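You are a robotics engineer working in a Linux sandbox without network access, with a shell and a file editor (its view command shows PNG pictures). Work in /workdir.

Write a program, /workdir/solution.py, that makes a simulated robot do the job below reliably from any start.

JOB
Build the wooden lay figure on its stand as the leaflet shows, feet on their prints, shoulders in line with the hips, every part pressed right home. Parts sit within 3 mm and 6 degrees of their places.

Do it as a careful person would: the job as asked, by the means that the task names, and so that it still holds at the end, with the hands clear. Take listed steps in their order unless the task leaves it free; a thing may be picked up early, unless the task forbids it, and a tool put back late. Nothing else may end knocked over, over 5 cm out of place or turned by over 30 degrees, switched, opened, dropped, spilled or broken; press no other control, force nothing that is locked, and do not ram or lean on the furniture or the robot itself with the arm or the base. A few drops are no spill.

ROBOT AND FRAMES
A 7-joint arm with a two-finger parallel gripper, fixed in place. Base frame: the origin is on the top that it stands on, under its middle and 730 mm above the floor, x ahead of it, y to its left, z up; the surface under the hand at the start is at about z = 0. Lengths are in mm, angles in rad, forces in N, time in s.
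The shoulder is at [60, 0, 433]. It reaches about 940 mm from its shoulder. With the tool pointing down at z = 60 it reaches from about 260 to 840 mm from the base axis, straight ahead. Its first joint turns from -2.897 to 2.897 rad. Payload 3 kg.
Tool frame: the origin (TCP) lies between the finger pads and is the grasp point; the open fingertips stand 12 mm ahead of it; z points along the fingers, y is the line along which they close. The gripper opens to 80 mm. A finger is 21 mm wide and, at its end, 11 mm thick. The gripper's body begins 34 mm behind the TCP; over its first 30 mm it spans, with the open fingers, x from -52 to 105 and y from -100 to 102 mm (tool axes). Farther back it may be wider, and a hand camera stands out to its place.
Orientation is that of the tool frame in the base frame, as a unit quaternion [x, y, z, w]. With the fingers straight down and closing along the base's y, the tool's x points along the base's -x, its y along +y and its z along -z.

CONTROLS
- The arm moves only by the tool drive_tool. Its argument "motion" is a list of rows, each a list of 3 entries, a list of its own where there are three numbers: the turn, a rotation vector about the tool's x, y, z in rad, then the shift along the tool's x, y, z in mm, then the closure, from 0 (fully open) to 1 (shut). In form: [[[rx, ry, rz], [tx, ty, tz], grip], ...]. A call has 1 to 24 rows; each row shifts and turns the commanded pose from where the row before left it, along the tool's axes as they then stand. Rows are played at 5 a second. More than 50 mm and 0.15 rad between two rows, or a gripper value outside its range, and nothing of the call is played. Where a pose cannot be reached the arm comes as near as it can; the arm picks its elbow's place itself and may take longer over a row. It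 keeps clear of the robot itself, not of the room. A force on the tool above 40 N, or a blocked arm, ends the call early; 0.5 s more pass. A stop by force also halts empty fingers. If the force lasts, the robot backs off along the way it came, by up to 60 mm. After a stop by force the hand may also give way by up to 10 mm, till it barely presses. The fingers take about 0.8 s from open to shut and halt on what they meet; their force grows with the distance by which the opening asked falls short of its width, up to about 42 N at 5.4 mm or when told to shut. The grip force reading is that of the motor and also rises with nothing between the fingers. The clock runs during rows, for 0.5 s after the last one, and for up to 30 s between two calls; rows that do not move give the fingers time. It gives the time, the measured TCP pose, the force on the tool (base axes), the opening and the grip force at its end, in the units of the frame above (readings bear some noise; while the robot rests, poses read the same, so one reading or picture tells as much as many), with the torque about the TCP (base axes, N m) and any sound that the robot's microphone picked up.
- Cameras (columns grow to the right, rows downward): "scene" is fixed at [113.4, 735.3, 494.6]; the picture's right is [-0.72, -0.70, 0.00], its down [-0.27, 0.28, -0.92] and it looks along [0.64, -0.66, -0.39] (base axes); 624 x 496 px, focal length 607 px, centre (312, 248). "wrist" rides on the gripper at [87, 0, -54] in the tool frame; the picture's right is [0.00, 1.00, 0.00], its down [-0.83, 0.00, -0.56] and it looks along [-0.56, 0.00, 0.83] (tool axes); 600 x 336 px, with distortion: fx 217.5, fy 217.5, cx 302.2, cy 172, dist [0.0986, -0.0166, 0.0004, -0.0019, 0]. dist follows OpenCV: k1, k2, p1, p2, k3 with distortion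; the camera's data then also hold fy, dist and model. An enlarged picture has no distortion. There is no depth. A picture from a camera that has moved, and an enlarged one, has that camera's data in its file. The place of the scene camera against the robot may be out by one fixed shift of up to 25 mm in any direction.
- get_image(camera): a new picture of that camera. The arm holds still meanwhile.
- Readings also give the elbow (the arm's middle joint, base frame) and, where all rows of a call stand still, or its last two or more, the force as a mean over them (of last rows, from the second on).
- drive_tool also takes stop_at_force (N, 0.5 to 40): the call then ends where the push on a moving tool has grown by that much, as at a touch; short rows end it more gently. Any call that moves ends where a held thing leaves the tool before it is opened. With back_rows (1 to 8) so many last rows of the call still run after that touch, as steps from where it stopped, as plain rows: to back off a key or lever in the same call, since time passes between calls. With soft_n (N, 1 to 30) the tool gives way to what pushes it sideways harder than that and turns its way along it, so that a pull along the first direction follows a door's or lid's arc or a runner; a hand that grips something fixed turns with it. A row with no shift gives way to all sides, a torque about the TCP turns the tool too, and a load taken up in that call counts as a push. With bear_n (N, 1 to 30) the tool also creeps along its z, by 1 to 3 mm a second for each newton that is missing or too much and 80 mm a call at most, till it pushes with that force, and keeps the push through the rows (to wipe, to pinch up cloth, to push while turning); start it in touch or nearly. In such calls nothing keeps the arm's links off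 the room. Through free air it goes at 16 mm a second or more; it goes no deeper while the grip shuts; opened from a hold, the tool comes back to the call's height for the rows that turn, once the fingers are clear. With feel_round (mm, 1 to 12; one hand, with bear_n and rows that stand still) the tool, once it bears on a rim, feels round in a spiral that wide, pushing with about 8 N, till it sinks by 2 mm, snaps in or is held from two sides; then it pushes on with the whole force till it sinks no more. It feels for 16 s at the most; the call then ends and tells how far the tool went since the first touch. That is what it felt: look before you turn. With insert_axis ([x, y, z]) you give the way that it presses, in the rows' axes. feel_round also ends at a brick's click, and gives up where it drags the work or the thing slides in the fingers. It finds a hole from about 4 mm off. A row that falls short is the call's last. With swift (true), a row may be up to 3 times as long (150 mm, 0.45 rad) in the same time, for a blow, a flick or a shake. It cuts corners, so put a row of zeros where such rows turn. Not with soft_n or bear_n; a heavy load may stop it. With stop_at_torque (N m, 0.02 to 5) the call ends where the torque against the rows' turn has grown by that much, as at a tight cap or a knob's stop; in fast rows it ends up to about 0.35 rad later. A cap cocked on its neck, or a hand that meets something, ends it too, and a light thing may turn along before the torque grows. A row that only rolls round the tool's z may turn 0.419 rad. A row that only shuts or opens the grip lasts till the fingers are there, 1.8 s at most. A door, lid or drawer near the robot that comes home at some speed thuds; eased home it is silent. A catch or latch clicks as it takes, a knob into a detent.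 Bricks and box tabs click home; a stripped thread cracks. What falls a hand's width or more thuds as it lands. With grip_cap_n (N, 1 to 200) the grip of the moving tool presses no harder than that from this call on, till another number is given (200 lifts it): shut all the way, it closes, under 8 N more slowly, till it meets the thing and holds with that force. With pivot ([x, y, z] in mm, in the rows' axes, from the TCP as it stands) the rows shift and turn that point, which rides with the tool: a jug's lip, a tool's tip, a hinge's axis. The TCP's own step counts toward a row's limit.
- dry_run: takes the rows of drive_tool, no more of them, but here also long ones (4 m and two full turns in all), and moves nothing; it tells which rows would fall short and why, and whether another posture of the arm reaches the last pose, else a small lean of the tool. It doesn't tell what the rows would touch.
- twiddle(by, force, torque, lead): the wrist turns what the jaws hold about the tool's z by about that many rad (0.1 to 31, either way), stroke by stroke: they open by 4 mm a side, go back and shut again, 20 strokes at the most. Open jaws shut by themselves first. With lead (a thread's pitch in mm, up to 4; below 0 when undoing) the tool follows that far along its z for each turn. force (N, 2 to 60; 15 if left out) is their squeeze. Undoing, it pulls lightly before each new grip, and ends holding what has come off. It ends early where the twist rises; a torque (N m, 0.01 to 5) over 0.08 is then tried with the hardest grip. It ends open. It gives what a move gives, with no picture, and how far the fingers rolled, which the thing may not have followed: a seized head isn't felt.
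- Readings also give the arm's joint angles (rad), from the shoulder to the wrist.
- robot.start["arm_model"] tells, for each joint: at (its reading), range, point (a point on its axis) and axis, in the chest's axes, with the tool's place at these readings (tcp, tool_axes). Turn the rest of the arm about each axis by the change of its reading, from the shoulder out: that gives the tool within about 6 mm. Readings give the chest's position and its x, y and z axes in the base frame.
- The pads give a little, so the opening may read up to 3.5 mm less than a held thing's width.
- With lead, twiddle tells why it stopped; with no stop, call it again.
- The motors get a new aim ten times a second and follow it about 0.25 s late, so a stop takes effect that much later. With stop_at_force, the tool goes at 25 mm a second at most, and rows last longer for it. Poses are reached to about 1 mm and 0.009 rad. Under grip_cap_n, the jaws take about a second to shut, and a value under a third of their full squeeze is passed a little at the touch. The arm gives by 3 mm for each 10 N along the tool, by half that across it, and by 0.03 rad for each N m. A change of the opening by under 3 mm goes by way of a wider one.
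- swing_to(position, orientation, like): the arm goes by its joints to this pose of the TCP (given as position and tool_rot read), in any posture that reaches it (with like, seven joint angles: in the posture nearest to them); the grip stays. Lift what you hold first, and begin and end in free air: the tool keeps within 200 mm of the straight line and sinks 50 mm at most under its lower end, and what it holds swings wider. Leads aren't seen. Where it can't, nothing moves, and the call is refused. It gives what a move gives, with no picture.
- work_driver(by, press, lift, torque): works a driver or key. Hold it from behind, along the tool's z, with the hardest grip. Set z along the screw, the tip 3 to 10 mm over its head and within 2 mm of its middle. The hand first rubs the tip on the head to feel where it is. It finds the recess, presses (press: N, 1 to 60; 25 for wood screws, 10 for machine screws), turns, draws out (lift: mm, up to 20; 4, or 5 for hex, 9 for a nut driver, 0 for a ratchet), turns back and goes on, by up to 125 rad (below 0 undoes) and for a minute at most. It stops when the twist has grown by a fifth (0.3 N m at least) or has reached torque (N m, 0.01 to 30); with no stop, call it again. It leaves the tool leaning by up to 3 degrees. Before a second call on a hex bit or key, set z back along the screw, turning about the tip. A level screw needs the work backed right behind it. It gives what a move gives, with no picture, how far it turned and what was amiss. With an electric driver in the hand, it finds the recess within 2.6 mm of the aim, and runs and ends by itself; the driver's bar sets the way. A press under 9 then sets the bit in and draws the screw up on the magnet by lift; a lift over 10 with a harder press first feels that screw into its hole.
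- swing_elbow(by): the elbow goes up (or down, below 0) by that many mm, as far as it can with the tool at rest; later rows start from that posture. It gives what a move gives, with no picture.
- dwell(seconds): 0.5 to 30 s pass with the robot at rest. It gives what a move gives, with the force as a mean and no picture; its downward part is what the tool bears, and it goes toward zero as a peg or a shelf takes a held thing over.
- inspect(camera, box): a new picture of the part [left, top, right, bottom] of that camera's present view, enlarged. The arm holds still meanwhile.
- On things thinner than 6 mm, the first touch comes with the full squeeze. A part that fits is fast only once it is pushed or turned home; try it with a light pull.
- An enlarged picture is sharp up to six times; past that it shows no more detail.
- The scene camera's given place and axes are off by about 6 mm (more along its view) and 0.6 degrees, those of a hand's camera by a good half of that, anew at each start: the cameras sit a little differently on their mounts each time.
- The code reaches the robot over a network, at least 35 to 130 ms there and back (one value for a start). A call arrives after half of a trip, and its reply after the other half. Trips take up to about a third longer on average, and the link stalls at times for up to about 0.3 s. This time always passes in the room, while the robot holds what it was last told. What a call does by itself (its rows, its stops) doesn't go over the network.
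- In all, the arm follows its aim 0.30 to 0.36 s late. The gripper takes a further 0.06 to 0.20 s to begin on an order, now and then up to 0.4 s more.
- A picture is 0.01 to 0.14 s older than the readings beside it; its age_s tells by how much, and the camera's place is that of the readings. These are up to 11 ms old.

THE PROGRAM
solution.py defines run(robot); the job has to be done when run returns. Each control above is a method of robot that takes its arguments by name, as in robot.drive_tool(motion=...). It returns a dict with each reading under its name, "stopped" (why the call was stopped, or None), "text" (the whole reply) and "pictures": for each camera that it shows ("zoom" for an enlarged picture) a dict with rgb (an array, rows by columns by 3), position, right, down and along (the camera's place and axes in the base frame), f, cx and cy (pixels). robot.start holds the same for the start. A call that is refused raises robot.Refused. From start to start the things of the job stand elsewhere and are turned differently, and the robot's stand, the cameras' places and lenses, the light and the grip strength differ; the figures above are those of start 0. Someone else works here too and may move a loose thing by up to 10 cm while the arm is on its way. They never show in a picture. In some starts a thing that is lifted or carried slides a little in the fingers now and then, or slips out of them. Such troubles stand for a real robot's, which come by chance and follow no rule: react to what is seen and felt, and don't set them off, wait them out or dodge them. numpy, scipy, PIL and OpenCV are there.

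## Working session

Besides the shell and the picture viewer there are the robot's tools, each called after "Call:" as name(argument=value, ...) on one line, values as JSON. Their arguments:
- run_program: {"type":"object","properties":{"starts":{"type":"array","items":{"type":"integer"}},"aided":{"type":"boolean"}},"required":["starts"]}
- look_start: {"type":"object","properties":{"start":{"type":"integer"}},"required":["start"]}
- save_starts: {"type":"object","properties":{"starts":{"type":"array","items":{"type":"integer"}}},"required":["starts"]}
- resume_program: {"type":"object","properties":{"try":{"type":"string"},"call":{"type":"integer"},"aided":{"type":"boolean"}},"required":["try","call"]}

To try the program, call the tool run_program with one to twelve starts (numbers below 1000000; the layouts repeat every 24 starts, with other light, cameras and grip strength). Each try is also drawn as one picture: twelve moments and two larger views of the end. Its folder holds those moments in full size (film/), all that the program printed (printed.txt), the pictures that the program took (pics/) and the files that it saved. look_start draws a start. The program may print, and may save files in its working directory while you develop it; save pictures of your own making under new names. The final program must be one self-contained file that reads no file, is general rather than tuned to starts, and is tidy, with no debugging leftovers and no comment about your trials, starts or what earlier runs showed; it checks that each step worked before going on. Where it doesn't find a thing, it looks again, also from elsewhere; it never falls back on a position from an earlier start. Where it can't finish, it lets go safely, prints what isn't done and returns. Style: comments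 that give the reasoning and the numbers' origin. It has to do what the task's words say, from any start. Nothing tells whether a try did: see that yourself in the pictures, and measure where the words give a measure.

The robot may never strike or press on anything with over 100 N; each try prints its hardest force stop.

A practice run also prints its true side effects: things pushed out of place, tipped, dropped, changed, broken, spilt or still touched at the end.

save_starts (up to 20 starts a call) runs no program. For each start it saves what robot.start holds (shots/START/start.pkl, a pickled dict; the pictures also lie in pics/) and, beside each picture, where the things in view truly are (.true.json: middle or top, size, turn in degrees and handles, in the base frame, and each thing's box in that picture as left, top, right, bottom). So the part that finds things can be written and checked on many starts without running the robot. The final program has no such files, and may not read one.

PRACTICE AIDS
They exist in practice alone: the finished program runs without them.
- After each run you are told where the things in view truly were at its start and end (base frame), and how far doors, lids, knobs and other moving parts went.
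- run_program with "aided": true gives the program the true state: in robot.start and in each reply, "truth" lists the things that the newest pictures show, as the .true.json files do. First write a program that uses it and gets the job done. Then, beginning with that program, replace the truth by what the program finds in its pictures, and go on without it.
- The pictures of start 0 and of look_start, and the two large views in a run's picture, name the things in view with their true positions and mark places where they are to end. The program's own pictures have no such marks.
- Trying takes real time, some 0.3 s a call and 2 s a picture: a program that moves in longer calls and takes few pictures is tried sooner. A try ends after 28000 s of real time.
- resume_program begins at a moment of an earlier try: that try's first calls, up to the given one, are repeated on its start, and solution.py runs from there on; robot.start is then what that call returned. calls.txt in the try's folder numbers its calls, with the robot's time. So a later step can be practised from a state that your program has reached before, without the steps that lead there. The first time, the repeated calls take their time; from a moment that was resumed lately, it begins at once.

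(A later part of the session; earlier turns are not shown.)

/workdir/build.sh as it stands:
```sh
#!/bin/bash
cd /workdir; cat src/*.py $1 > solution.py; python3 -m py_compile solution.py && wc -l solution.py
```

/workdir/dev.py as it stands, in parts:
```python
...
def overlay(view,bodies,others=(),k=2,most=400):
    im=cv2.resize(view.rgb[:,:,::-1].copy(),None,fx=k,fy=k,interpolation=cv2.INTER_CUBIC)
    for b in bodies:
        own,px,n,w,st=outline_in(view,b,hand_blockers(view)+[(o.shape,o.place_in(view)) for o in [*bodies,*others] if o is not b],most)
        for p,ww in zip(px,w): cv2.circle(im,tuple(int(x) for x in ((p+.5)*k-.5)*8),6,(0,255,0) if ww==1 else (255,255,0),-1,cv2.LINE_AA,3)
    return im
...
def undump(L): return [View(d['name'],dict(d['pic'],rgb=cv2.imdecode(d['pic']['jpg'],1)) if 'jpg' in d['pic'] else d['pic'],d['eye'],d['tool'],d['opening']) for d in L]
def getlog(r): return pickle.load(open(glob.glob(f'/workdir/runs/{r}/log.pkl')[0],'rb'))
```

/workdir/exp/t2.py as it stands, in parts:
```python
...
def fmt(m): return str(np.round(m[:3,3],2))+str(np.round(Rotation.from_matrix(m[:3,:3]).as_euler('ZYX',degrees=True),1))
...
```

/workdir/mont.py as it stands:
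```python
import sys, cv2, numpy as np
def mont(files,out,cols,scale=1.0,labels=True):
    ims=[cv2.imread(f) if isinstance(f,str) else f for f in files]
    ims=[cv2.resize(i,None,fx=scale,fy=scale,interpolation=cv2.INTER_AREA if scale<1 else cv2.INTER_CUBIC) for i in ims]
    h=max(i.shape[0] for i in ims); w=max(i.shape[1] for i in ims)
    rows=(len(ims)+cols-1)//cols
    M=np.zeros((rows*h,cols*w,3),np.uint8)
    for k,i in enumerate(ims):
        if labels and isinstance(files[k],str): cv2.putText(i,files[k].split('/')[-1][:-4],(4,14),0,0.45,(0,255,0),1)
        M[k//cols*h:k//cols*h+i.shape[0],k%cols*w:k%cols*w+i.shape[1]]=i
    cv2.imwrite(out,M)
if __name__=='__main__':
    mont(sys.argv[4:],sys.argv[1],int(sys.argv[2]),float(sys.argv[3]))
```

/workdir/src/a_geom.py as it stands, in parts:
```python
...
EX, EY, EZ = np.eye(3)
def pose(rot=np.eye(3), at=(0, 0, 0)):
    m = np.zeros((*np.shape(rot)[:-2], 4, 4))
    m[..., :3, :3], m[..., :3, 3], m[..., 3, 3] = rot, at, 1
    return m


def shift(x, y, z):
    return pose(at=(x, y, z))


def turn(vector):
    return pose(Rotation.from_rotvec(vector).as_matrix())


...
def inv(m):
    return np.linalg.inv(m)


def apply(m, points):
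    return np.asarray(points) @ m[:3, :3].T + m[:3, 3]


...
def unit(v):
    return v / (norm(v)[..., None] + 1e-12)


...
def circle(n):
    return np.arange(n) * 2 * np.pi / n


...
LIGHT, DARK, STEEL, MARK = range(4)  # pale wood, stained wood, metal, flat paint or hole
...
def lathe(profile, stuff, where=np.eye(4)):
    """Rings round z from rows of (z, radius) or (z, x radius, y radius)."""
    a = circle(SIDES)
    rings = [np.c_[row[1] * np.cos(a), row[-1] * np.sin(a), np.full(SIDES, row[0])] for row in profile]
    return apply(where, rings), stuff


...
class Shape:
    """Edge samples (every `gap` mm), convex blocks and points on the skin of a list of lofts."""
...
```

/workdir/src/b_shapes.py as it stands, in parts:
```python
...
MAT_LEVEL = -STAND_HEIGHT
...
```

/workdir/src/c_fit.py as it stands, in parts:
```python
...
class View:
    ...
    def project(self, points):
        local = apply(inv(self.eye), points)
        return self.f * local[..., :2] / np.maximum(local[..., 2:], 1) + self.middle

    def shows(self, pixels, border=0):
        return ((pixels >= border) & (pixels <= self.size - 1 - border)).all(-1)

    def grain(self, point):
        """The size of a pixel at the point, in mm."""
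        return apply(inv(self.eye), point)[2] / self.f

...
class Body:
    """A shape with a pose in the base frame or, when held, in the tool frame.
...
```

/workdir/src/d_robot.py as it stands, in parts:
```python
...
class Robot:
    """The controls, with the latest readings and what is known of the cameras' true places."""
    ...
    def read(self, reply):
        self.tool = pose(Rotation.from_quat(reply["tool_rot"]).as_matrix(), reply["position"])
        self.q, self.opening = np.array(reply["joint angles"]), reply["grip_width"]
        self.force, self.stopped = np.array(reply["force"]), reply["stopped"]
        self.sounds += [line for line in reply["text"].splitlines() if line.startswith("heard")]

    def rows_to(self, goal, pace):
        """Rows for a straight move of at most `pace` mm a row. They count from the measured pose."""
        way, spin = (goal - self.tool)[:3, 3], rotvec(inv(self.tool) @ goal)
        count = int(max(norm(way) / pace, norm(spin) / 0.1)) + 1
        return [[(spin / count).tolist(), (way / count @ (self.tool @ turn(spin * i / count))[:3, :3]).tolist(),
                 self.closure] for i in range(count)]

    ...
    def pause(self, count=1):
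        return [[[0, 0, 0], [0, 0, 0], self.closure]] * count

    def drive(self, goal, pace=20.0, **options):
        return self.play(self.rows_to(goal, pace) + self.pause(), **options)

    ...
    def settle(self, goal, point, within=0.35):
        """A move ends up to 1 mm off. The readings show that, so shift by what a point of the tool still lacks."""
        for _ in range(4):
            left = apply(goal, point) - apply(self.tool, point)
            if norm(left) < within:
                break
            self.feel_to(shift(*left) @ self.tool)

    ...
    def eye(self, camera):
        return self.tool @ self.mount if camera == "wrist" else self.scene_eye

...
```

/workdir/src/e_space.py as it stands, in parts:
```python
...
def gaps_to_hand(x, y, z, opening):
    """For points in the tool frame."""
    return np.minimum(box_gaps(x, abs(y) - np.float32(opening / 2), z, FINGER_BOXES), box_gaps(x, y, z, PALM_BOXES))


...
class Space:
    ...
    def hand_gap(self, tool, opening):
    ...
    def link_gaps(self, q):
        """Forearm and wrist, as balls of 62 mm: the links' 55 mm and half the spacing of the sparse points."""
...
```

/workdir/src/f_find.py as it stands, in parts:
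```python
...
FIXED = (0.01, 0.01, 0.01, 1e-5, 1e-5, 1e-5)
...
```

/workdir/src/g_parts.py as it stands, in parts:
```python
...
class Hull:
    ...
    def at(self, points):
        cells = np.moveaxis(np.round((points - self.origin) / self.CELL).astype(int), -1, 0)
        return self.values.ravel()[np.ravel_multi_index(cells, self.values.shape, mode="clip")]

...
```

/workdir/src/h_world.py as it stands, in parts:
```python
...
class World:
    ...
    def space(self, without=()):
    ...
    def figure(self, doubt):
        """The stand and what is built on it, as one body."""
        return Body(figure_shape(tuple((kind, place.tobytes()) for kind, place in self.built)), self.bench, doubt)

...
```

View /workdir/v/a.jpg

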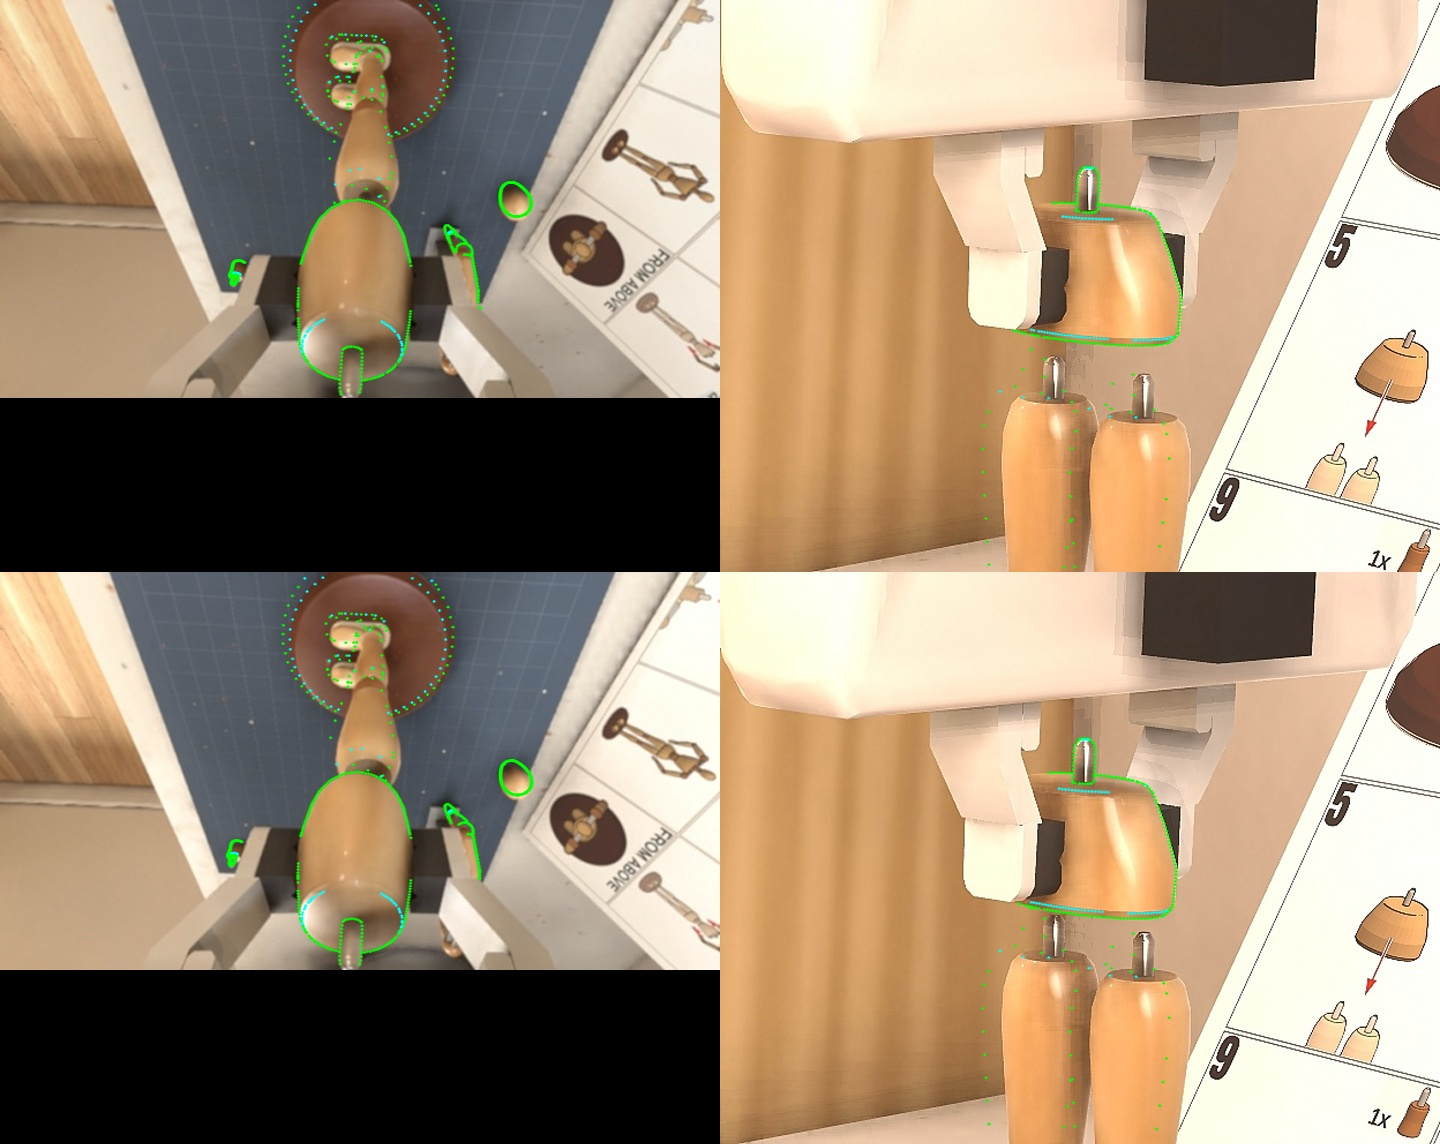

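```bash
cd /workdir && cat > t/tr.py <<'E'
from dev import *
r=sys.argv[1]; D=getlog(r); last={}
prev=None
for e in D['ev']:
    if e[0]!='truth': continue
    for t in e[2]:
        if any(k in t['name'] for k in sys.argv[2:]):
            key=t['name']; v=(t['centre'],t['yaw'],t.get('tilt'))
            if last.get(key)!=v: print(e[1],key,v)
            last[key]=v
E
./py t/tr.py 014_start19 stand chest | head -20; sed -n 243,262p runs/014_start19/calls.txt | tr '\n' ';'; ./py t/tr.py 014_start21 stand | head
```

```text
1 wooden chest ([739.0, 193.0, 35.0], 163.0, 0)
1 figure stand ([630.0, 100.0, 23.0], 180.0, 0)
121 figure stand ([630.0, 99.0, 23.0], 180.0, 0)
193 figure stand ([629.0, 99.0, 23.0], 180.0, 0)
219 figure stand ([629.0, 100.0, 23.0], 180.0, 0)
255 wooden chest ([735.0, 190.0, 35.0], 163.0, 0)
255 figure stand ([625.0, 97.0, 23.0], 179.0, 0)
243 426.4 s inspect;244 428.9 s drive_tool;245 430.0 s swing_to;246 433.4 s swing_to;247 434.6 s swing_to;248 434.7 s inspect;249 438.7 s drive_tool;250 438.7 s inspect;251 440.9 s drive_tool;252 442.6 s drive_tool;253 443.9 s drive_tool;254 448.3 s drive_tool;255 448.4 s inspect;256 448.4 s inspect;257 450.1 s swing_to;258 452.5 s swing_to;259 452.5 s inspect;260 452.6 s inspect;261 454.8 s drive_tool;262 454.8 s inspect;1 figure stand ([481.0, -339.0, 23.0], 135.0, 0)
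141 figure stand ([480.0, -339.0, 23.0], 135.0, 0)
```

```bash
cd /workdir && cat > t/l.py <<'E'
from t.ev import *
from t.sim import topview
D=getlog('014_start19')
for e in D['ev']:
    if e[0]=='truth' and 240<e[1]<258: print(e[1],[(t['name'].split()[-1],t['centre']) for t in e[2] if t['name'].split()[-1] in('stand','pelvis','chest','head','mat','leaflet')])
w,V=at('014_start19',250,'refit'); print(fmt(w.robot.tool),w.robot.q)
sp=w.space(); print(sp.hand_gap(w.robot.tool,w.robot.opening), sp.link_gaps(w.robot.q[None]))
B=[w.figure(FIXED)]+w.loose
ims=[overlay(v,B,k=720/v.size[0]) for v in V[-2:]]
w2,V=at('014_start19',256,'measure'); print(fmt(w2.robot.tool),w2.robot.q); ims+=[overlay(v,[w2.figure(FIXED),w2.held]+w2.loose,k=720/v.size[0]) for v in V[-2:]]
mont(ims,'v/a.jpg',2,1)
E
./py t/l.py
```

```text
243 [('pelvis', [680.0, -8.0, 27.0]), ('chest', [739.0, 193.0, 35.0]), ('head', [515.0, -38.0, 25.0]), ('stand', [629.0, 100.0, 23.0]), ('mat', [630.0, 110.0, 59.0]), ('leaflet', [615.0, -197.0, 133.0])]
248 [('pelvis', [680.0, -8.0, 27.0]), ('chest', [739.0, 193.0, 35.0]), ('head', [515.0, -38.0, 25.0]), ('stand', [629.0, 100.0, 23.0]), ('mat', [630.0, 110.0, 59.0]), ('leaflet', [615.0, -197.0, 133.0])]
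250 [('pelvis', [680.0, -8.0, 27.0]), ('chest', [739.0, 193.0, 35.0]), ('head', [515.0, -38.0, 25.0]), ('stand', [629.0, 100.0, 23.0]), ('mat', [630.0, 110.0, 59.0]), ('leaflet', [615.0, -197.0, 133.0])]
255 [('pelvis', [679.0, -6.0, 120.0]), ('chest', [735.0, 190.0, 35.0]), ('head', [509.0, -39.0, 25.0]), ('stand', [625.0, 97.0, 23.0]), ('mat', [626.0, 108.0, 59.0]), ('leaflet', [615.0, -197.0, 133.0])]
256 [('pelvis', [679.0, -6.0, 120.0]), ('chest', [735.0, 190.0, 35.0]), ('head', [509.0, -39.0, 25.0]), ('stand', [625.0, 97.0, 23.0]), ('mat', [626.0, 108.0, 59.0]), ('leaflet', [615.0, -197.0, 133.0])]
[680.3  -8.   48.8][-69.33   1.64 178.37] [-0.03  0.89  0.02  1.8   0.    0.49 -1.96]
10.86612606048584 [30.]
[678.7  -6.7 116.6][-69.25   1.4  178.64] [-0.04  0.72  0.03  1.89 -0.02  0.56 -1.94]
```

View /workdir/v/a.jpg

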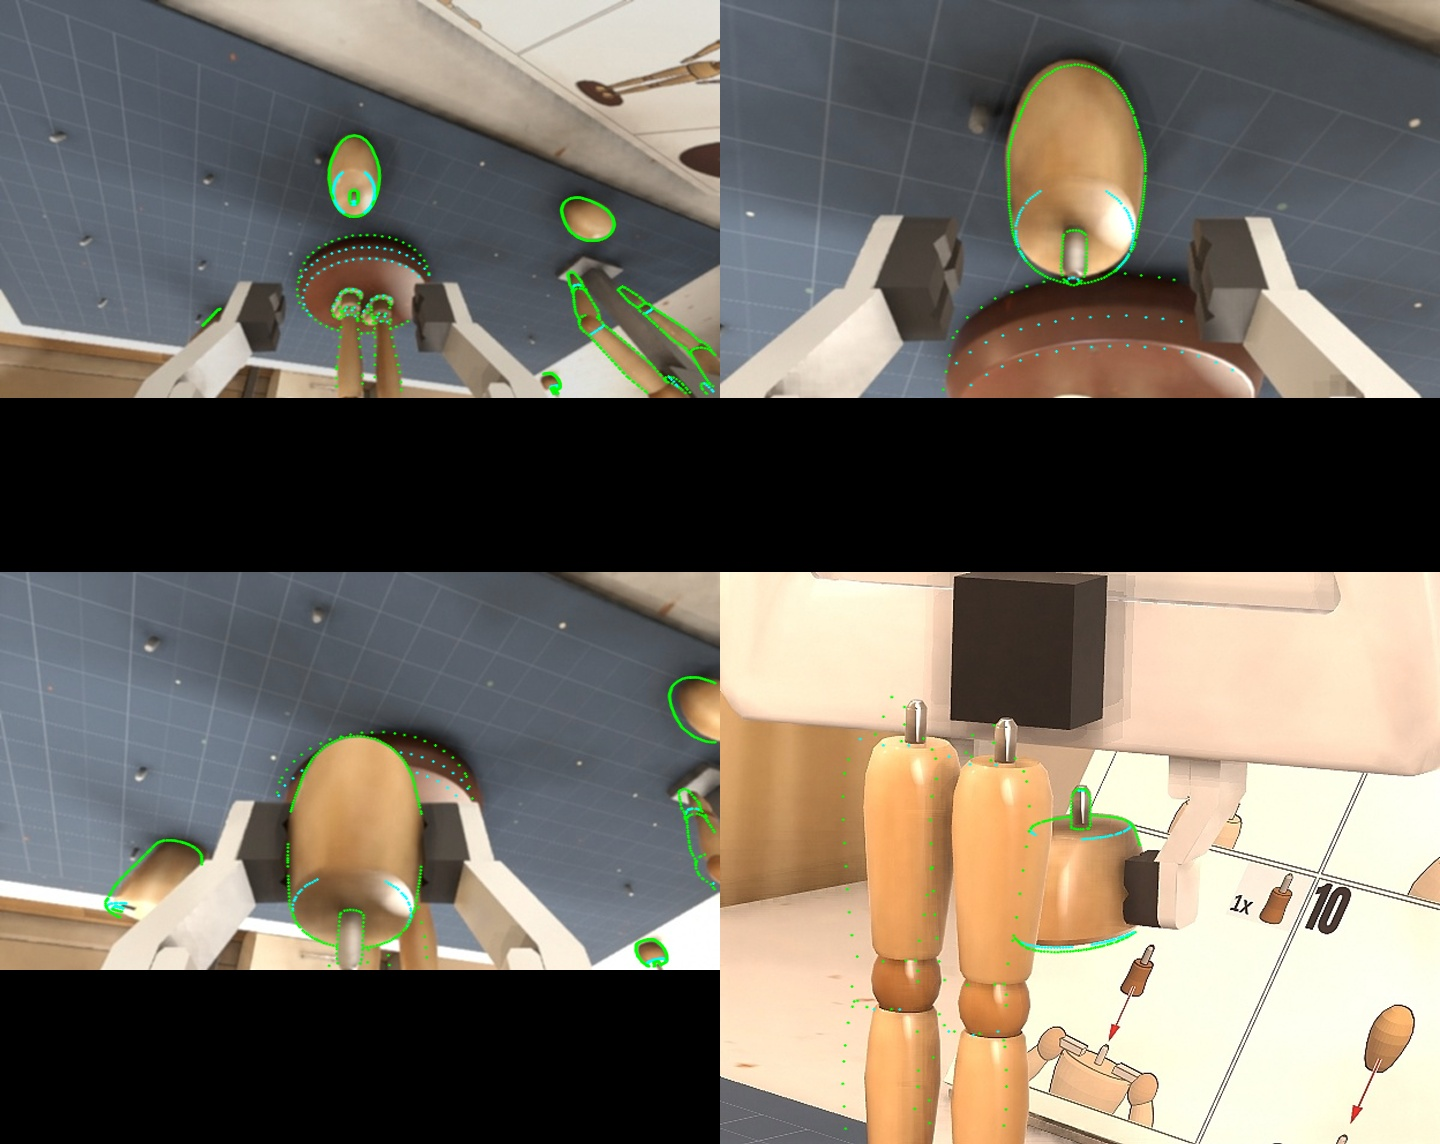

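```bash
cd /workdir && cat > t/l.py <<'E'
from t.ev import *
def ortho(V,w,z=MAT_LEVEL,k=2.):
    X=np.stack(np.meshgrid(np.arange(-330,330,1/k),np.arange(200,-180,-1/k)),-1); P=apply(w.bench,np.dstack([X,np.full(X.shape[:2],z)]))
    ims=[]
    for v in V:
        px=v.project(P).astype(np.float32); im=cv2.remap(v.rgb,px,None,cv2.INTER_CUBIC).astype(np.float32); im[~v.shows(px)]=np.nan; ims.append(im)
    return np.nan_to_num(np.nanmedian(ims,0))[:,:,::-1].astype(np.uint8)
if __name__=='__main__':
  out=[]
  for r in ['014_start19','014_start9','014_start21','014_start0']:
    w,V=at(r,0,'survey'); im=np.ascontiguousarray(ortho(V[:10],w,MAT_LEVEL+2,1.3))
    for p in w.loose:
        c=apply(inv(w.bench),p.pose[:3,3]); cv2.circle(im,(int((c[0]+330)*1.3),int((200-c[1])*1.3)),3,(0,0,255),-1)
    out.append(im)
  mont(out,'v/a.jpg',2,1)
E
./py t/l.py 2>/dev/null
```

```text
(no output)
```

View /workdir/v/a.jpg

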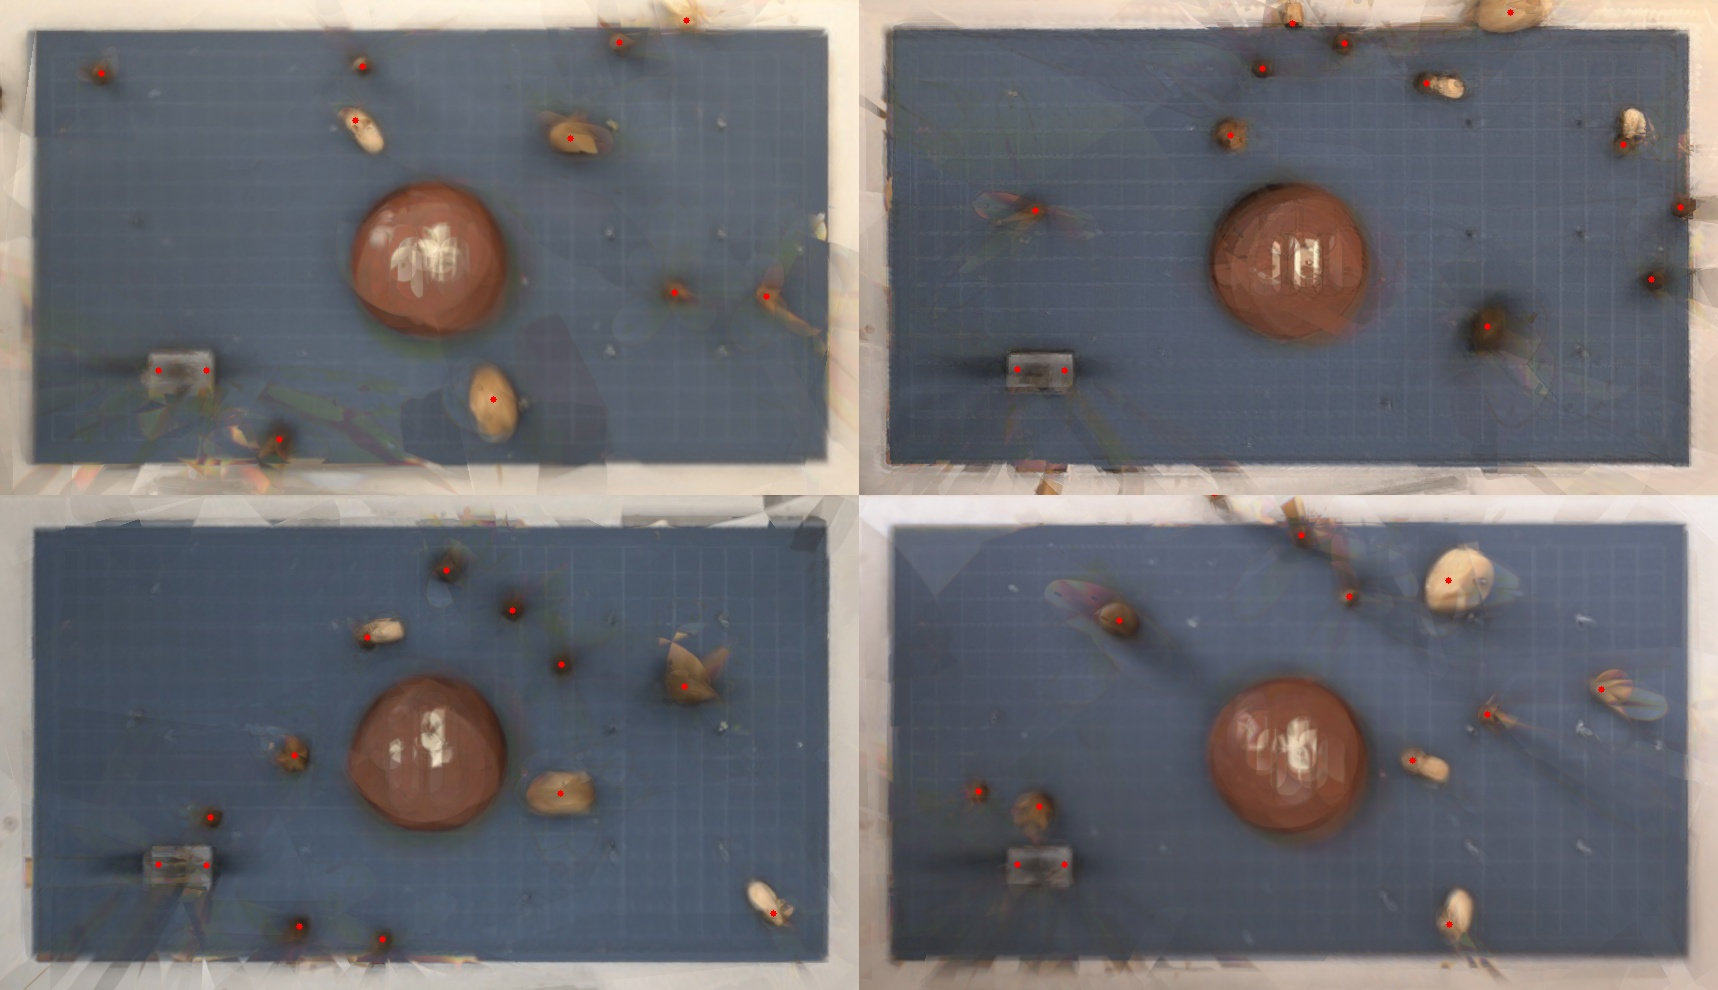

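```bash
cd /workdir && cat > t/m.py <<'E'
from t.ev import *
from t.c import RUNS,setup
k=2.
X=np.stack(np.meshgrid(np.arange(-310,310,1/k),np.arange(180,-160,-1/k)),-1)
def stack(z):
    ims=[]
    S=[(w.bench,V) for w,V in (at(r,0,'survey') for r in ['014_start19','014_start9','014_start21','014_start0'])]+[(b,V) for D,V,b,fx in map(setup,RUNS[:4])]
    for b,V in S:
        P=apply(b,np.dstack([X,np.full(X.shape[:2],z)]))
        for v in V:
            px=v.project(P).astype(np.float32); g=np.log(v.rgb[:,:,0].astype(np.float32)+8); im=cv2.remap(g,px,None,cv2.INTER_LINEAR); im=im-cv2.GaussianBlur(im,(0,0),10); im[~v.shows(px)]=np.nan; ims.append(im.astype(np.float16))
    A=np.array(ims); return np.concatenate([np.nan_to_num(np.nanmedian(abs(a.astype(np.float32)),0)) for a in np.array_split(A,8,1)])
im=stack(MAT_LEVEL+3); cv2.imwrite('v/a.jpg',np.clip(im*1500,0,255))
g=cv2.GaussianBlur(im,(0,0),3); mx=(g==ndimage.maximum_filter(g,41))&(g>.055)
for y,x in np.argwhere(mx):
    if 20<x<1220 and 20<y<660: print(X[y,x],round(float(g[y,x]),3))
E
./py t/m.py 2>/dev/null
```

```text
[108.5 121.5] 0.056
[139.5 105. ] 0.141
[224.5 105. ] 0.156
[-73.5 101. ] 0.062
[21.5 55. ] 0.059
[-35.5  46.5] 0.082
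[40.5 41. ] 0.065
[-225.5   30. ] 0.118
[53.  25.5] 0.065
[224.5  20.5] 0.152
[140.   19.5] 0.144
[285.  10.] 0.057
[-2.5  7.5] 0.148
[-58.  -9.] 0.093
[58.  -9.5] 0.067
[ 72.5 -14.5] 0.057
[ 43.5 -24.5] 0.068
[-184.  -39.] 0.059
[-148.   -59.5] 0.069
[140.  -69.5] 0.147
[225.  -70.5] 0.124
[-170.   -73.5] 0.243
[-218.  -80.] 0.218
[  75. -111.] 0.11
```

View /workdir/v/a.jpg

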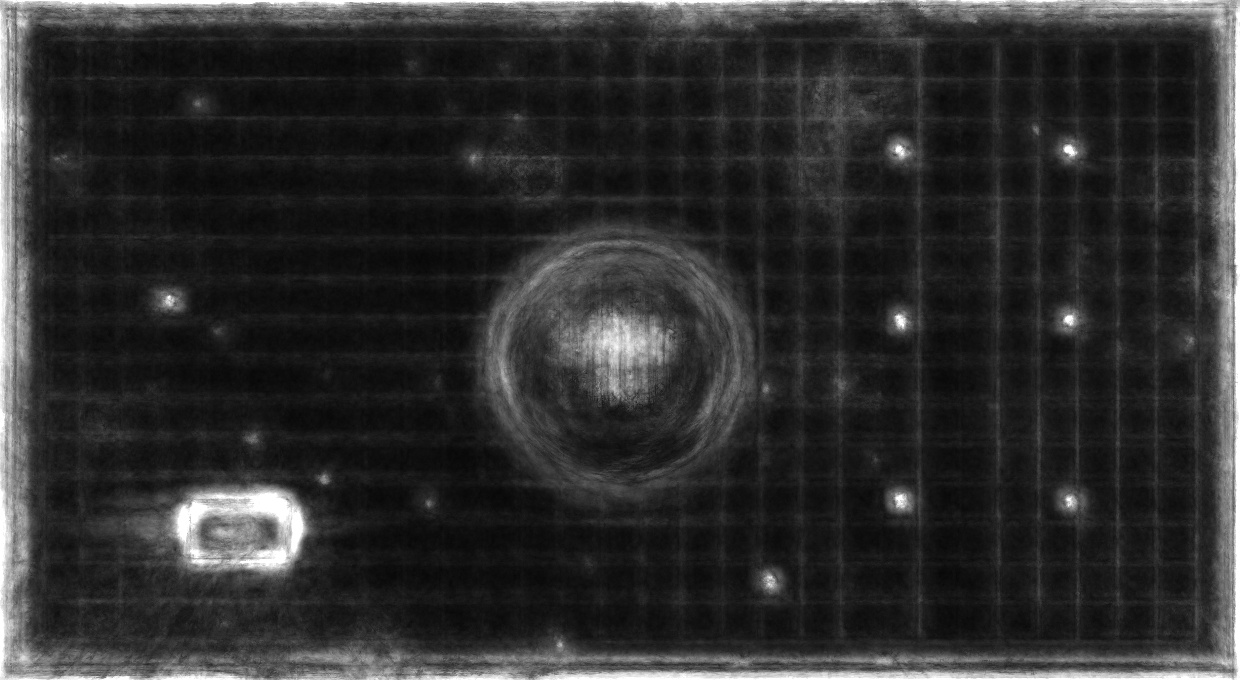

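```bash
cd /workdir && cat > t/m.py <<'E'
from t.ev import *
ST=[(x,y) for x in (140,225) for y in (105,20,-70)]+[(75,-110),(-225,30)]
ims=[]
for r in ['014_start19','014_start9','014_start21']:
    D=getlog(r); c=[]
    for e in D['ev']:
        if e[0]=='truth' or e[1]>251 or e[2]['bench'] is None: continue
        for v in undump(e[3]):
            for s in ST:
                p=apply(e[2]['bench'],[*s,MAT_LEVEL+3])
                if v.shows(v.project(p),25) and 0<v.grain(p)<.45 and abs(unit(p-v.eye[:3,3])[2])<.8: c.append((v.grain(p),v,s,e[2]['bench']))
    for g,v,s,b in sorted(c,key=lambda c:c[0])[:5]:
        B=Body(Shape([lathe([(0,2.4),(7,2.4)],STEEL)],.4),b@shift(*s,MAT_LEVEL)); k=8*g/.3
        u=v.project(apply(B.pose,[0,0,3])); im=overlay(v,[B],k=k,most=30); x,y=((u+.5)*k).astype(int); im=cv2.copyMakeBorder(im,200,200,200,200,0)
        ims.append(cv2.resize(im[y:y+400,x:x+400],(280,280)))
mont(ims,'v/a.jpg',5,1)
E
./py t/m.py
cat > exp/r1.py <<'E'

np.set_printoptions(suppress=True, precision=2, linewidth=170)
def run(c):
    r=Robot.__new__(Robot); r.controls=c; r.sounds=[]; r.closure=1-31.1/80
    r.read(c.dwell(seconds=.5)); T0=r.tool.copy(); print('q',r.q,'at',T0[:3,3],r.opening,r.force)
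    for pace,lim,d in ((5,8,25),(5,12,25),(5,16,25),(2.5,8,25),(2.5,5,25),(1.2,4,20),(5,None,12)):
        g=T0@shift(0,0,d); rows=r.rows_to(g,pace)+r.pause()
        rep=c.drive_tool(motion=rows,**({'stop_at_force':lim} if lim else {})); r.read(rep)
        print(pace,lim,'got',(inv(T0)@r.tool)[:3,3],r.force,r.q,str(r.stopped)[:20])
        r.drive(T0,5)
    print(rep['text'])
E
./build.sh exp/r1.py
```

```text
1822 solution.py
```

Call:
resume_program(try="014_start9", call=86, aided=true)

```text
start 9: the program ran to its end; ended at 205 s after 15 calls; force stops 0; side effects: fig thigh1 is still touched; picture: runs/015_start9/film.png
truly, at the start (base frame, mm): wooden pelvis middle [650.0, 396.0, 23.0], turned 16.0 degrees; wooden arm middle [252.0, 115.0, 73.0], turned -180.0 degrees; wooden arm middle [328.0, 115.0, 73.0], turned 0.0 degrees; wooden foot middle [740.0, 298.0, 23.0], turned 166.0 degrees; wooden shin middle [460.0, 347.0, 41.0], turned -12.0 degrees; wooden thigh middle [783.0, 240.0, 45.0], turned -179.0 degrees; wooden foot middle [595.0, 334.0, 23.0], turned 79.0 degrees; wooden shin middle [285.0, 238.0, 41.0], turned 34.0 degrees; wooden thigh middle [523.0, 366.0, 45.0], turned -71.0 degrees; waist ball middle [436.0, 296.0, 22.0], turned -130.0 degrees; wooden chest middle [634.0, 149.0, 35.0], turned 58.0 degrees; neck piece middle [483.0, 395.0, 7.0], turned -1.0 degrees; egg-shaped head middle [761.0, 185.0, 25.0], turned 19.0 degrees; lay figure leaflet middle [429.0, -109.0, 133.0], turned -170.0 degrees; figure stand middle [480.0, 200.0, 23.0], turned 180.0 degrees; lay figure work mat middle [480.0, 210.0, 59.0], turned -180.0 degrees
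truly, at the end (base frame, mm): wooden pelvis middle [650.0, 396.0, 23.0], turned 16.0 degrees; wooden arm middle [328.0, 115.0, 73.0], turned 0.0 degrees; wooden foot middle [495.0, 209.0, 43.0], turned -178.0 degrees; wooden shin middle [460.0, 347.0, 41.0], turned -12.0 degrees; wooden thigh middle [783.0, 240.0, 45.0], turned -179.0 degrees; wooden foot middle [595.0, 334.0, 23.0], turned 80.0 degrees; wooden shin middle [285.0, 238.0, 41.0], turned 34.0 degrees; wooden thigh middle [523.0, 366.0, 45.0], turned -71.0 degrees; waist ball middle [436.0, 296.0, 22.0], turned -130.0 degrees; wooden chest middle [634.0, 149.0, 35.0], turned 58.0 degrees; neck piece middle [483.0, 395.0, 7.0], turned -1.0 degrees; egg-shaped head middle [761.0, 185.0, 25.0], turned 19.0 degrees; lay figure work mat middle [480.0, 210.0, 59.0], turned 180.0 degrees; figure stand middle [480.0, 200.0, 23.0], turned 180.0 degrees
q [ 0.69  0.9  -0.09  1.76 -0.24  0.57 -1.08] at [583.8 342.9  56. ] 31.7 [-0.4  0.1 -0.3]
5 8 got [ 0.19 -0.85  2.08] [-0.1 -0.5  0.1] [ 0.69  0.9  -0.09  1.75 -0.24  0.57 -1.08] stopped in row 3: th
5 12 got [ 0.09 -0.38  1.76] [-0.4 -0.7  0.3] [ 0.69  0.9  -0.09  1.75 -0.24  0.56 -1.07] stopped in row 4: th
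5 16 got [-0.54  0.25  3.16] [ 0.5 -0.2  1. ] [ 0.67  0.9  -0.07  1.75 -0.23  0.57 -1.08] stopped in row 4: th
2.5 8 got [0.6  0.02 1.76] [ 0.6 -0.3  0.5] [ 0.69  0.9  -0.09  1.76 -0.25  0.56 -1.06] stopped in row 5: th
2.5 5 got [0.15 0.04 1.26] [ 0.3 -0.9 -1.2] [ 0.69  0.9  -0.09  1.76 -0.25  0.56 -1.06] stopped in row 3: th
1.2 4 got [-0.09 -0.22  1.82] [-0.8 -0.3  1.3] [ 0.68  0.9  -0.08  1.75 -0.25  0.58 -1.07] stopped in row 6: th
5 None got [ 0.06 -2.18  3.48] [-1.4 -1.4 17.3] [ 0.66  0.91 -0.06  1.74 -0.24  0.58 -1.09] None
clock: 203.7
position: [586.1, 342.9, 52.6]
tool_rot: [0.815, -0.572, 0.071, 0.06]
force: [-1.4, -1.4, 17.3]
moment: [0.38, 1.02, 0.0]
grip_width: 31.7
grasp_force: 0.1
joint angles: [0.656, 0.908, -0.058, 1.737, -0.237, 0.578, -1.094]
elbow: [299.6, 178.9, 562.2]
joints allow a turn about the tool's z of: [3.84, -2.967]
chest position: [-0.2, -0.1, 432.9]
chest axes: [[1.0, 0.0, 0.0003], [0.0, 1.0, 0.0002], [-0.0003, -0.0002, 1.0]]
```

View /workdir/v/a.jpg

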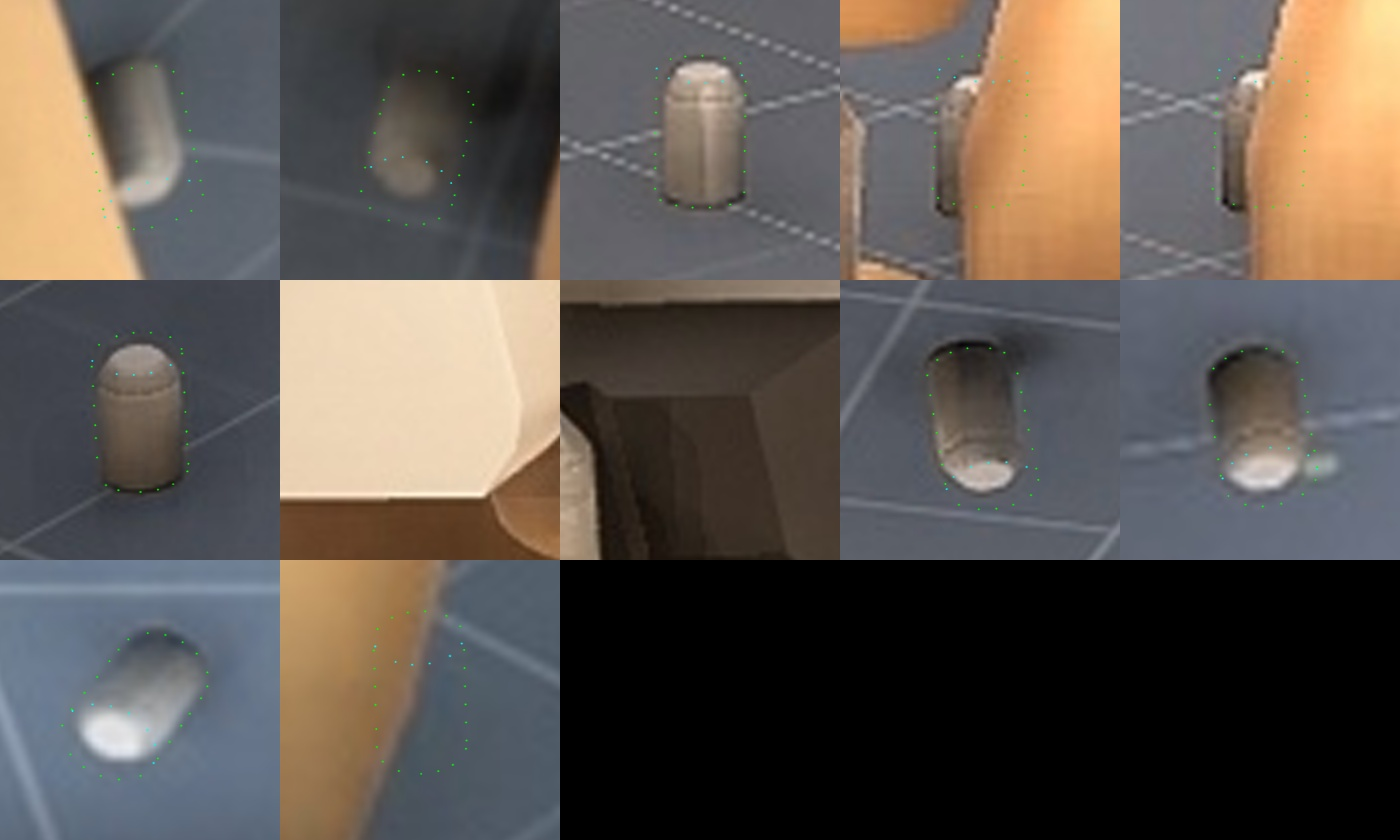

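```bash
cd /workdir && cat > t/m.py <<'E'
from t.ev import *
T=pose(Rotation.from_quat([0.815, -0.572, 0.071, 0.06]).as_matrix(),[586.1, 342.9, 52.6])
print(apply(inv(T),[[523,366,82],[523,366,72]]))
w,V=at('014_start9',86,'refit'); print(fmt(w.robot.tool)); print(apply(inv(w.robot.tool@shift(0,0,1.5)),[[523,366,82]]), w.space().hand_gap(w.robot.tool,31), w.space().hand_gap(w.robot.tool@shift(0,0,25),31))
for c in (175,204):
  w,V=at('014_start21',c,'refit'); print(fmt(w.robot.tool))
  for d in (0,10,25):
    t=w.robot.tool@shift(0,0,d); sp=w.space(); P=apply(inv(t),sp.columns.T); m=(P[:,2]<-25)&(abs(P[:,:2])<130).all(1); g=gaps_to_hand(*P[m].T,38); print(d,P[m][np.argsort(g)[:1]],g.min(initial=99),P[m][np.argsort(P[m,2])[:1]], sp.link_gaps(w.robot.q[None]))
E
./py t/m.py; ls runs/015_start9/film
```

```text
[[-37.09  52.04 -36.  ]
 [-38.94  51.87 -26.17]]
[583.9 343.   55.7][-70.33 -11.82 179.9 ]
[[-35.87  49.66 -35.79]] 13.593154907226562 3.4737050533294678
[ 317.6 -362.2   86.3][  42.24    0.68 -179.61]
0 [[  33.29 -102.18  -31.33]] 12.462936978973074 [[ 42.92 -56.03 -38.45]] [30.]
10 [[  33.29 -102.18  -41.33]] 12.350954398815006 [[ 42.92 -56.03 -48.45]] [30.]
25 [[  33.29 -102.18  -56.33]] 12.350954398814928 [[ 42.92 -56.03 -63.45]] [30.]
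[ 317.1 -361.5   87.2][  53.18    0.16 -179.9 ]
0 [[ 45.09 -44.94 -28.51]] 24.5067488062049 [[  64.91 -117.98  -37.69]] [30.]
10 [[ 45.09 -44.94 -38.51]] 24.09253441452696 [[  64.91 -117.98  -47.69]] [30.]
25 [[ 57.4  -31.56 -40.21]] 23.41097547294712 [[  64.91 -117.98  -62.69]] [30.]
00_0s.png
01_16s.png
02_27s.png
03_40s.png
04_53s.png
05_94s.png
06_107s.png
07_136s.png
08_153s.png
09_171s.png
10_192s.png
11_205s.png
```

View /workdir/runs/015_start9/film.png

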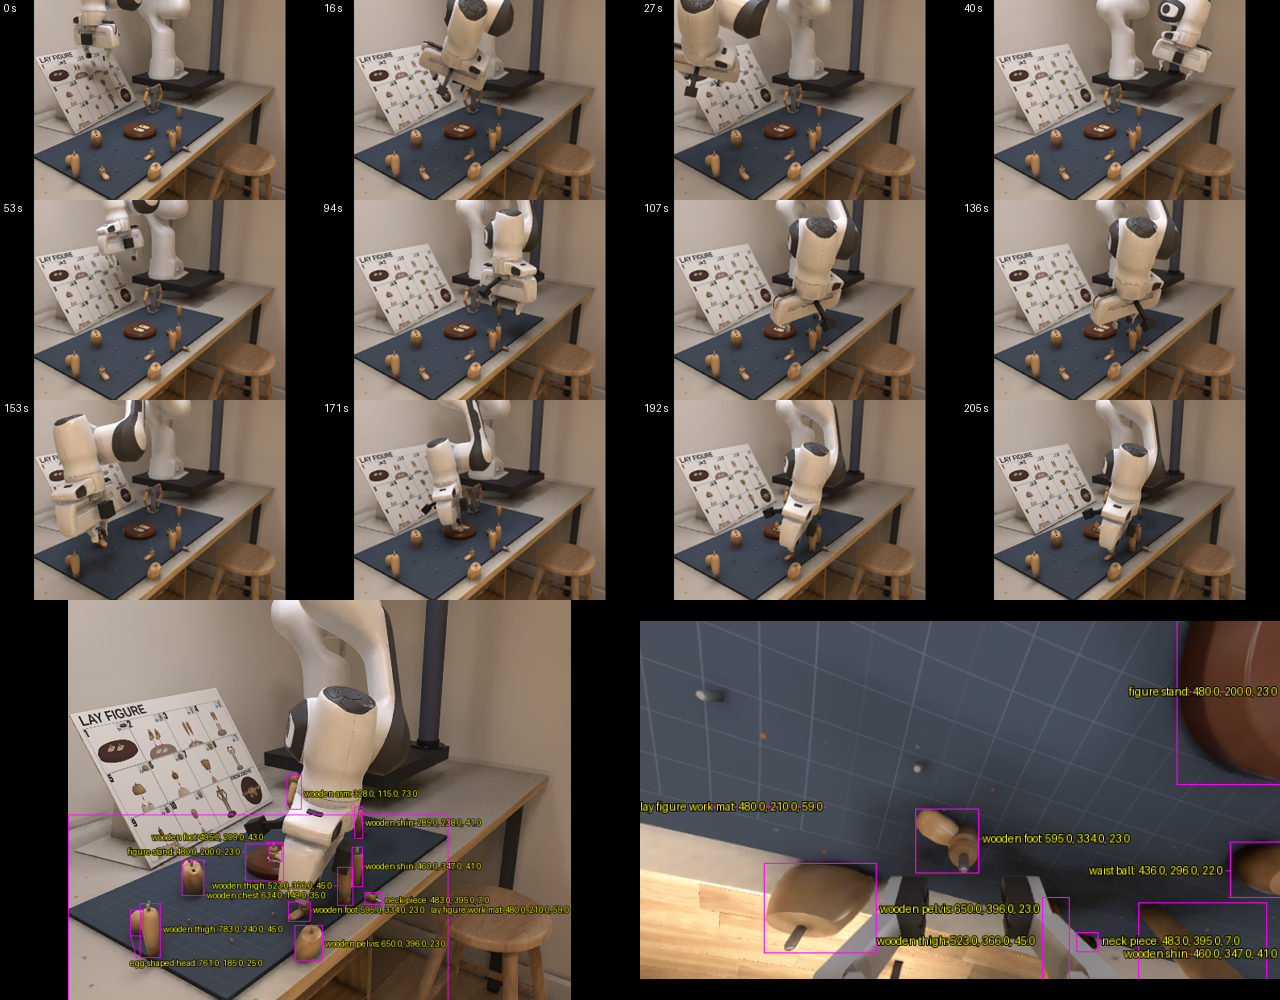

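```bash
cd /workdir && cat > exp/r1.py <<'E'

np.set_printoptions(suppress=True, precision=1, linewidth=170)
def run(c):
    r=Robot.__new__(Robot); r.controls=c; r.sounds=[]; r.closure=0.9
    r.read(c.dwell(seconds=.5)); r.drive(shift(0,0,40)@r.tool); print(r.q)
    pin=np.array([490.8,-349.5,178]); other=np.array([-.707,.707,0])
    plus=[(x,60) for x in (24,28,32,36,40,44,48)]+[(x,0) for x in (42,55,65,72,90,102,108,114,120)]+[(90,y) for y in (14,19,24,29,-19,-24)]+[(28,96),(28,-96),(10,100),(10,105),(10,110),(10,115),(10,-99),(10,-104),(10,-109),(10,-114),(55,25),(55,15)]
    minus=[(x,60) for x in (-30,-45,-50,-54,-58,-62,-66)]+[(x,0) for x in (-40,-50,-56,-62,-66)]+[(-48,96),(-48,-96),(-30,-96),(-48,-50)]
    for sign,L in ((1,plus),(-1,minus)):
        x=sign*other; R=pose(np.c_[x,np.cross(-EZ,x),-EZ])
        if sign<0:
            for a in (1,2):
                r.drive(shift(*pin+[0,0,40])@r.tool@shift(0,0,0)@inv(shift(*(r.tool[:3,:3].T@r.tool[:3,3])))@turn(np.sign(-r.q[6])*1.3*EZ))
        for px,py in L:
            top=shift(*pin)@R@shift(-px,-py,27)
            r.drive(top); r.settle(top,np.array([px,py,-27]),.4)
            done=r.drive(top@shift(0,0,50),2,stop_at_force=4)
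            print((px,py),'pin in tool',apply(inv(r.tool),pin),'free' if done else 'touch',r.force,'q7 %.1f'%r.q[6])
            r.drive(top)
    print('\n'*2500)
E
./build.sh exp/r1.py
```

```text
1831 solution.py
```

Call:
resume_program(try="014_start21", call=224, aided=true)

```text
start 21: the program ran to its end; ended at 1059 s after 349 calls; force stops 0; side effects: none; picture: runs/016_start21/film.png
truly, at the start (base frame, mm): wooden pelvis middle [531.0, -432.0, 27.0], turned 140.0 degrees; wooden arm middle [260.0, -238.0, 73.0], turned 135.0 degrees; wooden arm middle [313.0, -292.0, 73.0], turned -45.0 degrees; wooden foot middle [520.0, -246.0, 23.0], turned 59.0 degrees; wooden shin middle [603.0, -362.0, 41.0], turned -154.0 degrees; wooden thigh middle [605.0, -305.0, 45.0], turned 146.0 degrees; wooden foot middle [584.0, -603.0, 23.0], turned 171.0 degrees; wooden shin middle [355.0, -414.0, 41.0], turned 66.0 degrees; wooden thigh middle [317.0, -362.0, 45.0], turned -65.0 degrees; waist ball middle [407.0, -266.0, 22.0], turned -49.0 degrees; wooden chest middle [658.0, -441.0, 35.0], turned 104.0 degrees; neck piece middle [328.0, -254.0, 21.0], turned -79.0 degrees; egg-shaped head middle [591.0, -249.0, 25.0], turned -126.0 degrees; figure stand middle [481.0, -339.0, 23.0], turned 135.0 degrees; lay figure work mat middle [488.0, -332.0, 59.0], turned 135.0 degrees; lay figure leaflet middle [214.0, -509.0, 133.0], turned 141.0 degrees
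truly, at the end (base frame, mm): wooden pelvis middle [531.0, -432.0, 27.0], turned 140.0 degrees; wooden arm middle [259.0, -238.0, 73.0], turned 135.0 degrees; wooden arm middle [314.0, -292.0, 74.0], turned -44.0 degrees; wooden foot middle [459.0, -361.0, 43.0], turned 88.0 degrees; wooden shin middle [449.0, -360.0, 81.0], turned 23.0 degrees; wooden thigh middle [605.0, -305.0, 45.0], turned 146.0 degrees; wooden foot middle [458.0, -390.0, 43.0], turned 89.0 degrees; wooden shin middle [448.0, -389.0, 81.0], turned 21.0 degrees; wooden thigh middle [448.0, -389.0, 141.0], turned 121.0 degrees; waist ball middle [407.0, -266.0, 22.0], turned -49.0 degrees; wooden chest middle [658.0, -441.0, 35.0], turned 104.0 degrees; neck piece middle [328.0, -254.0, 21.0], turned -79.0 degrees; egg-shaped head middle [591.0, -249.0, 25.0], turned -126.0 degrees; figure stand middle [449.0, -375.0, 23.0], turned 88.0 degrees; lay figure work mat middle [488.0, -332.0, 59.0], turned 135.0 degrees; lay figure leaflet middle [214.0, -509.0, 133.0], turned 141.0 degrees
```

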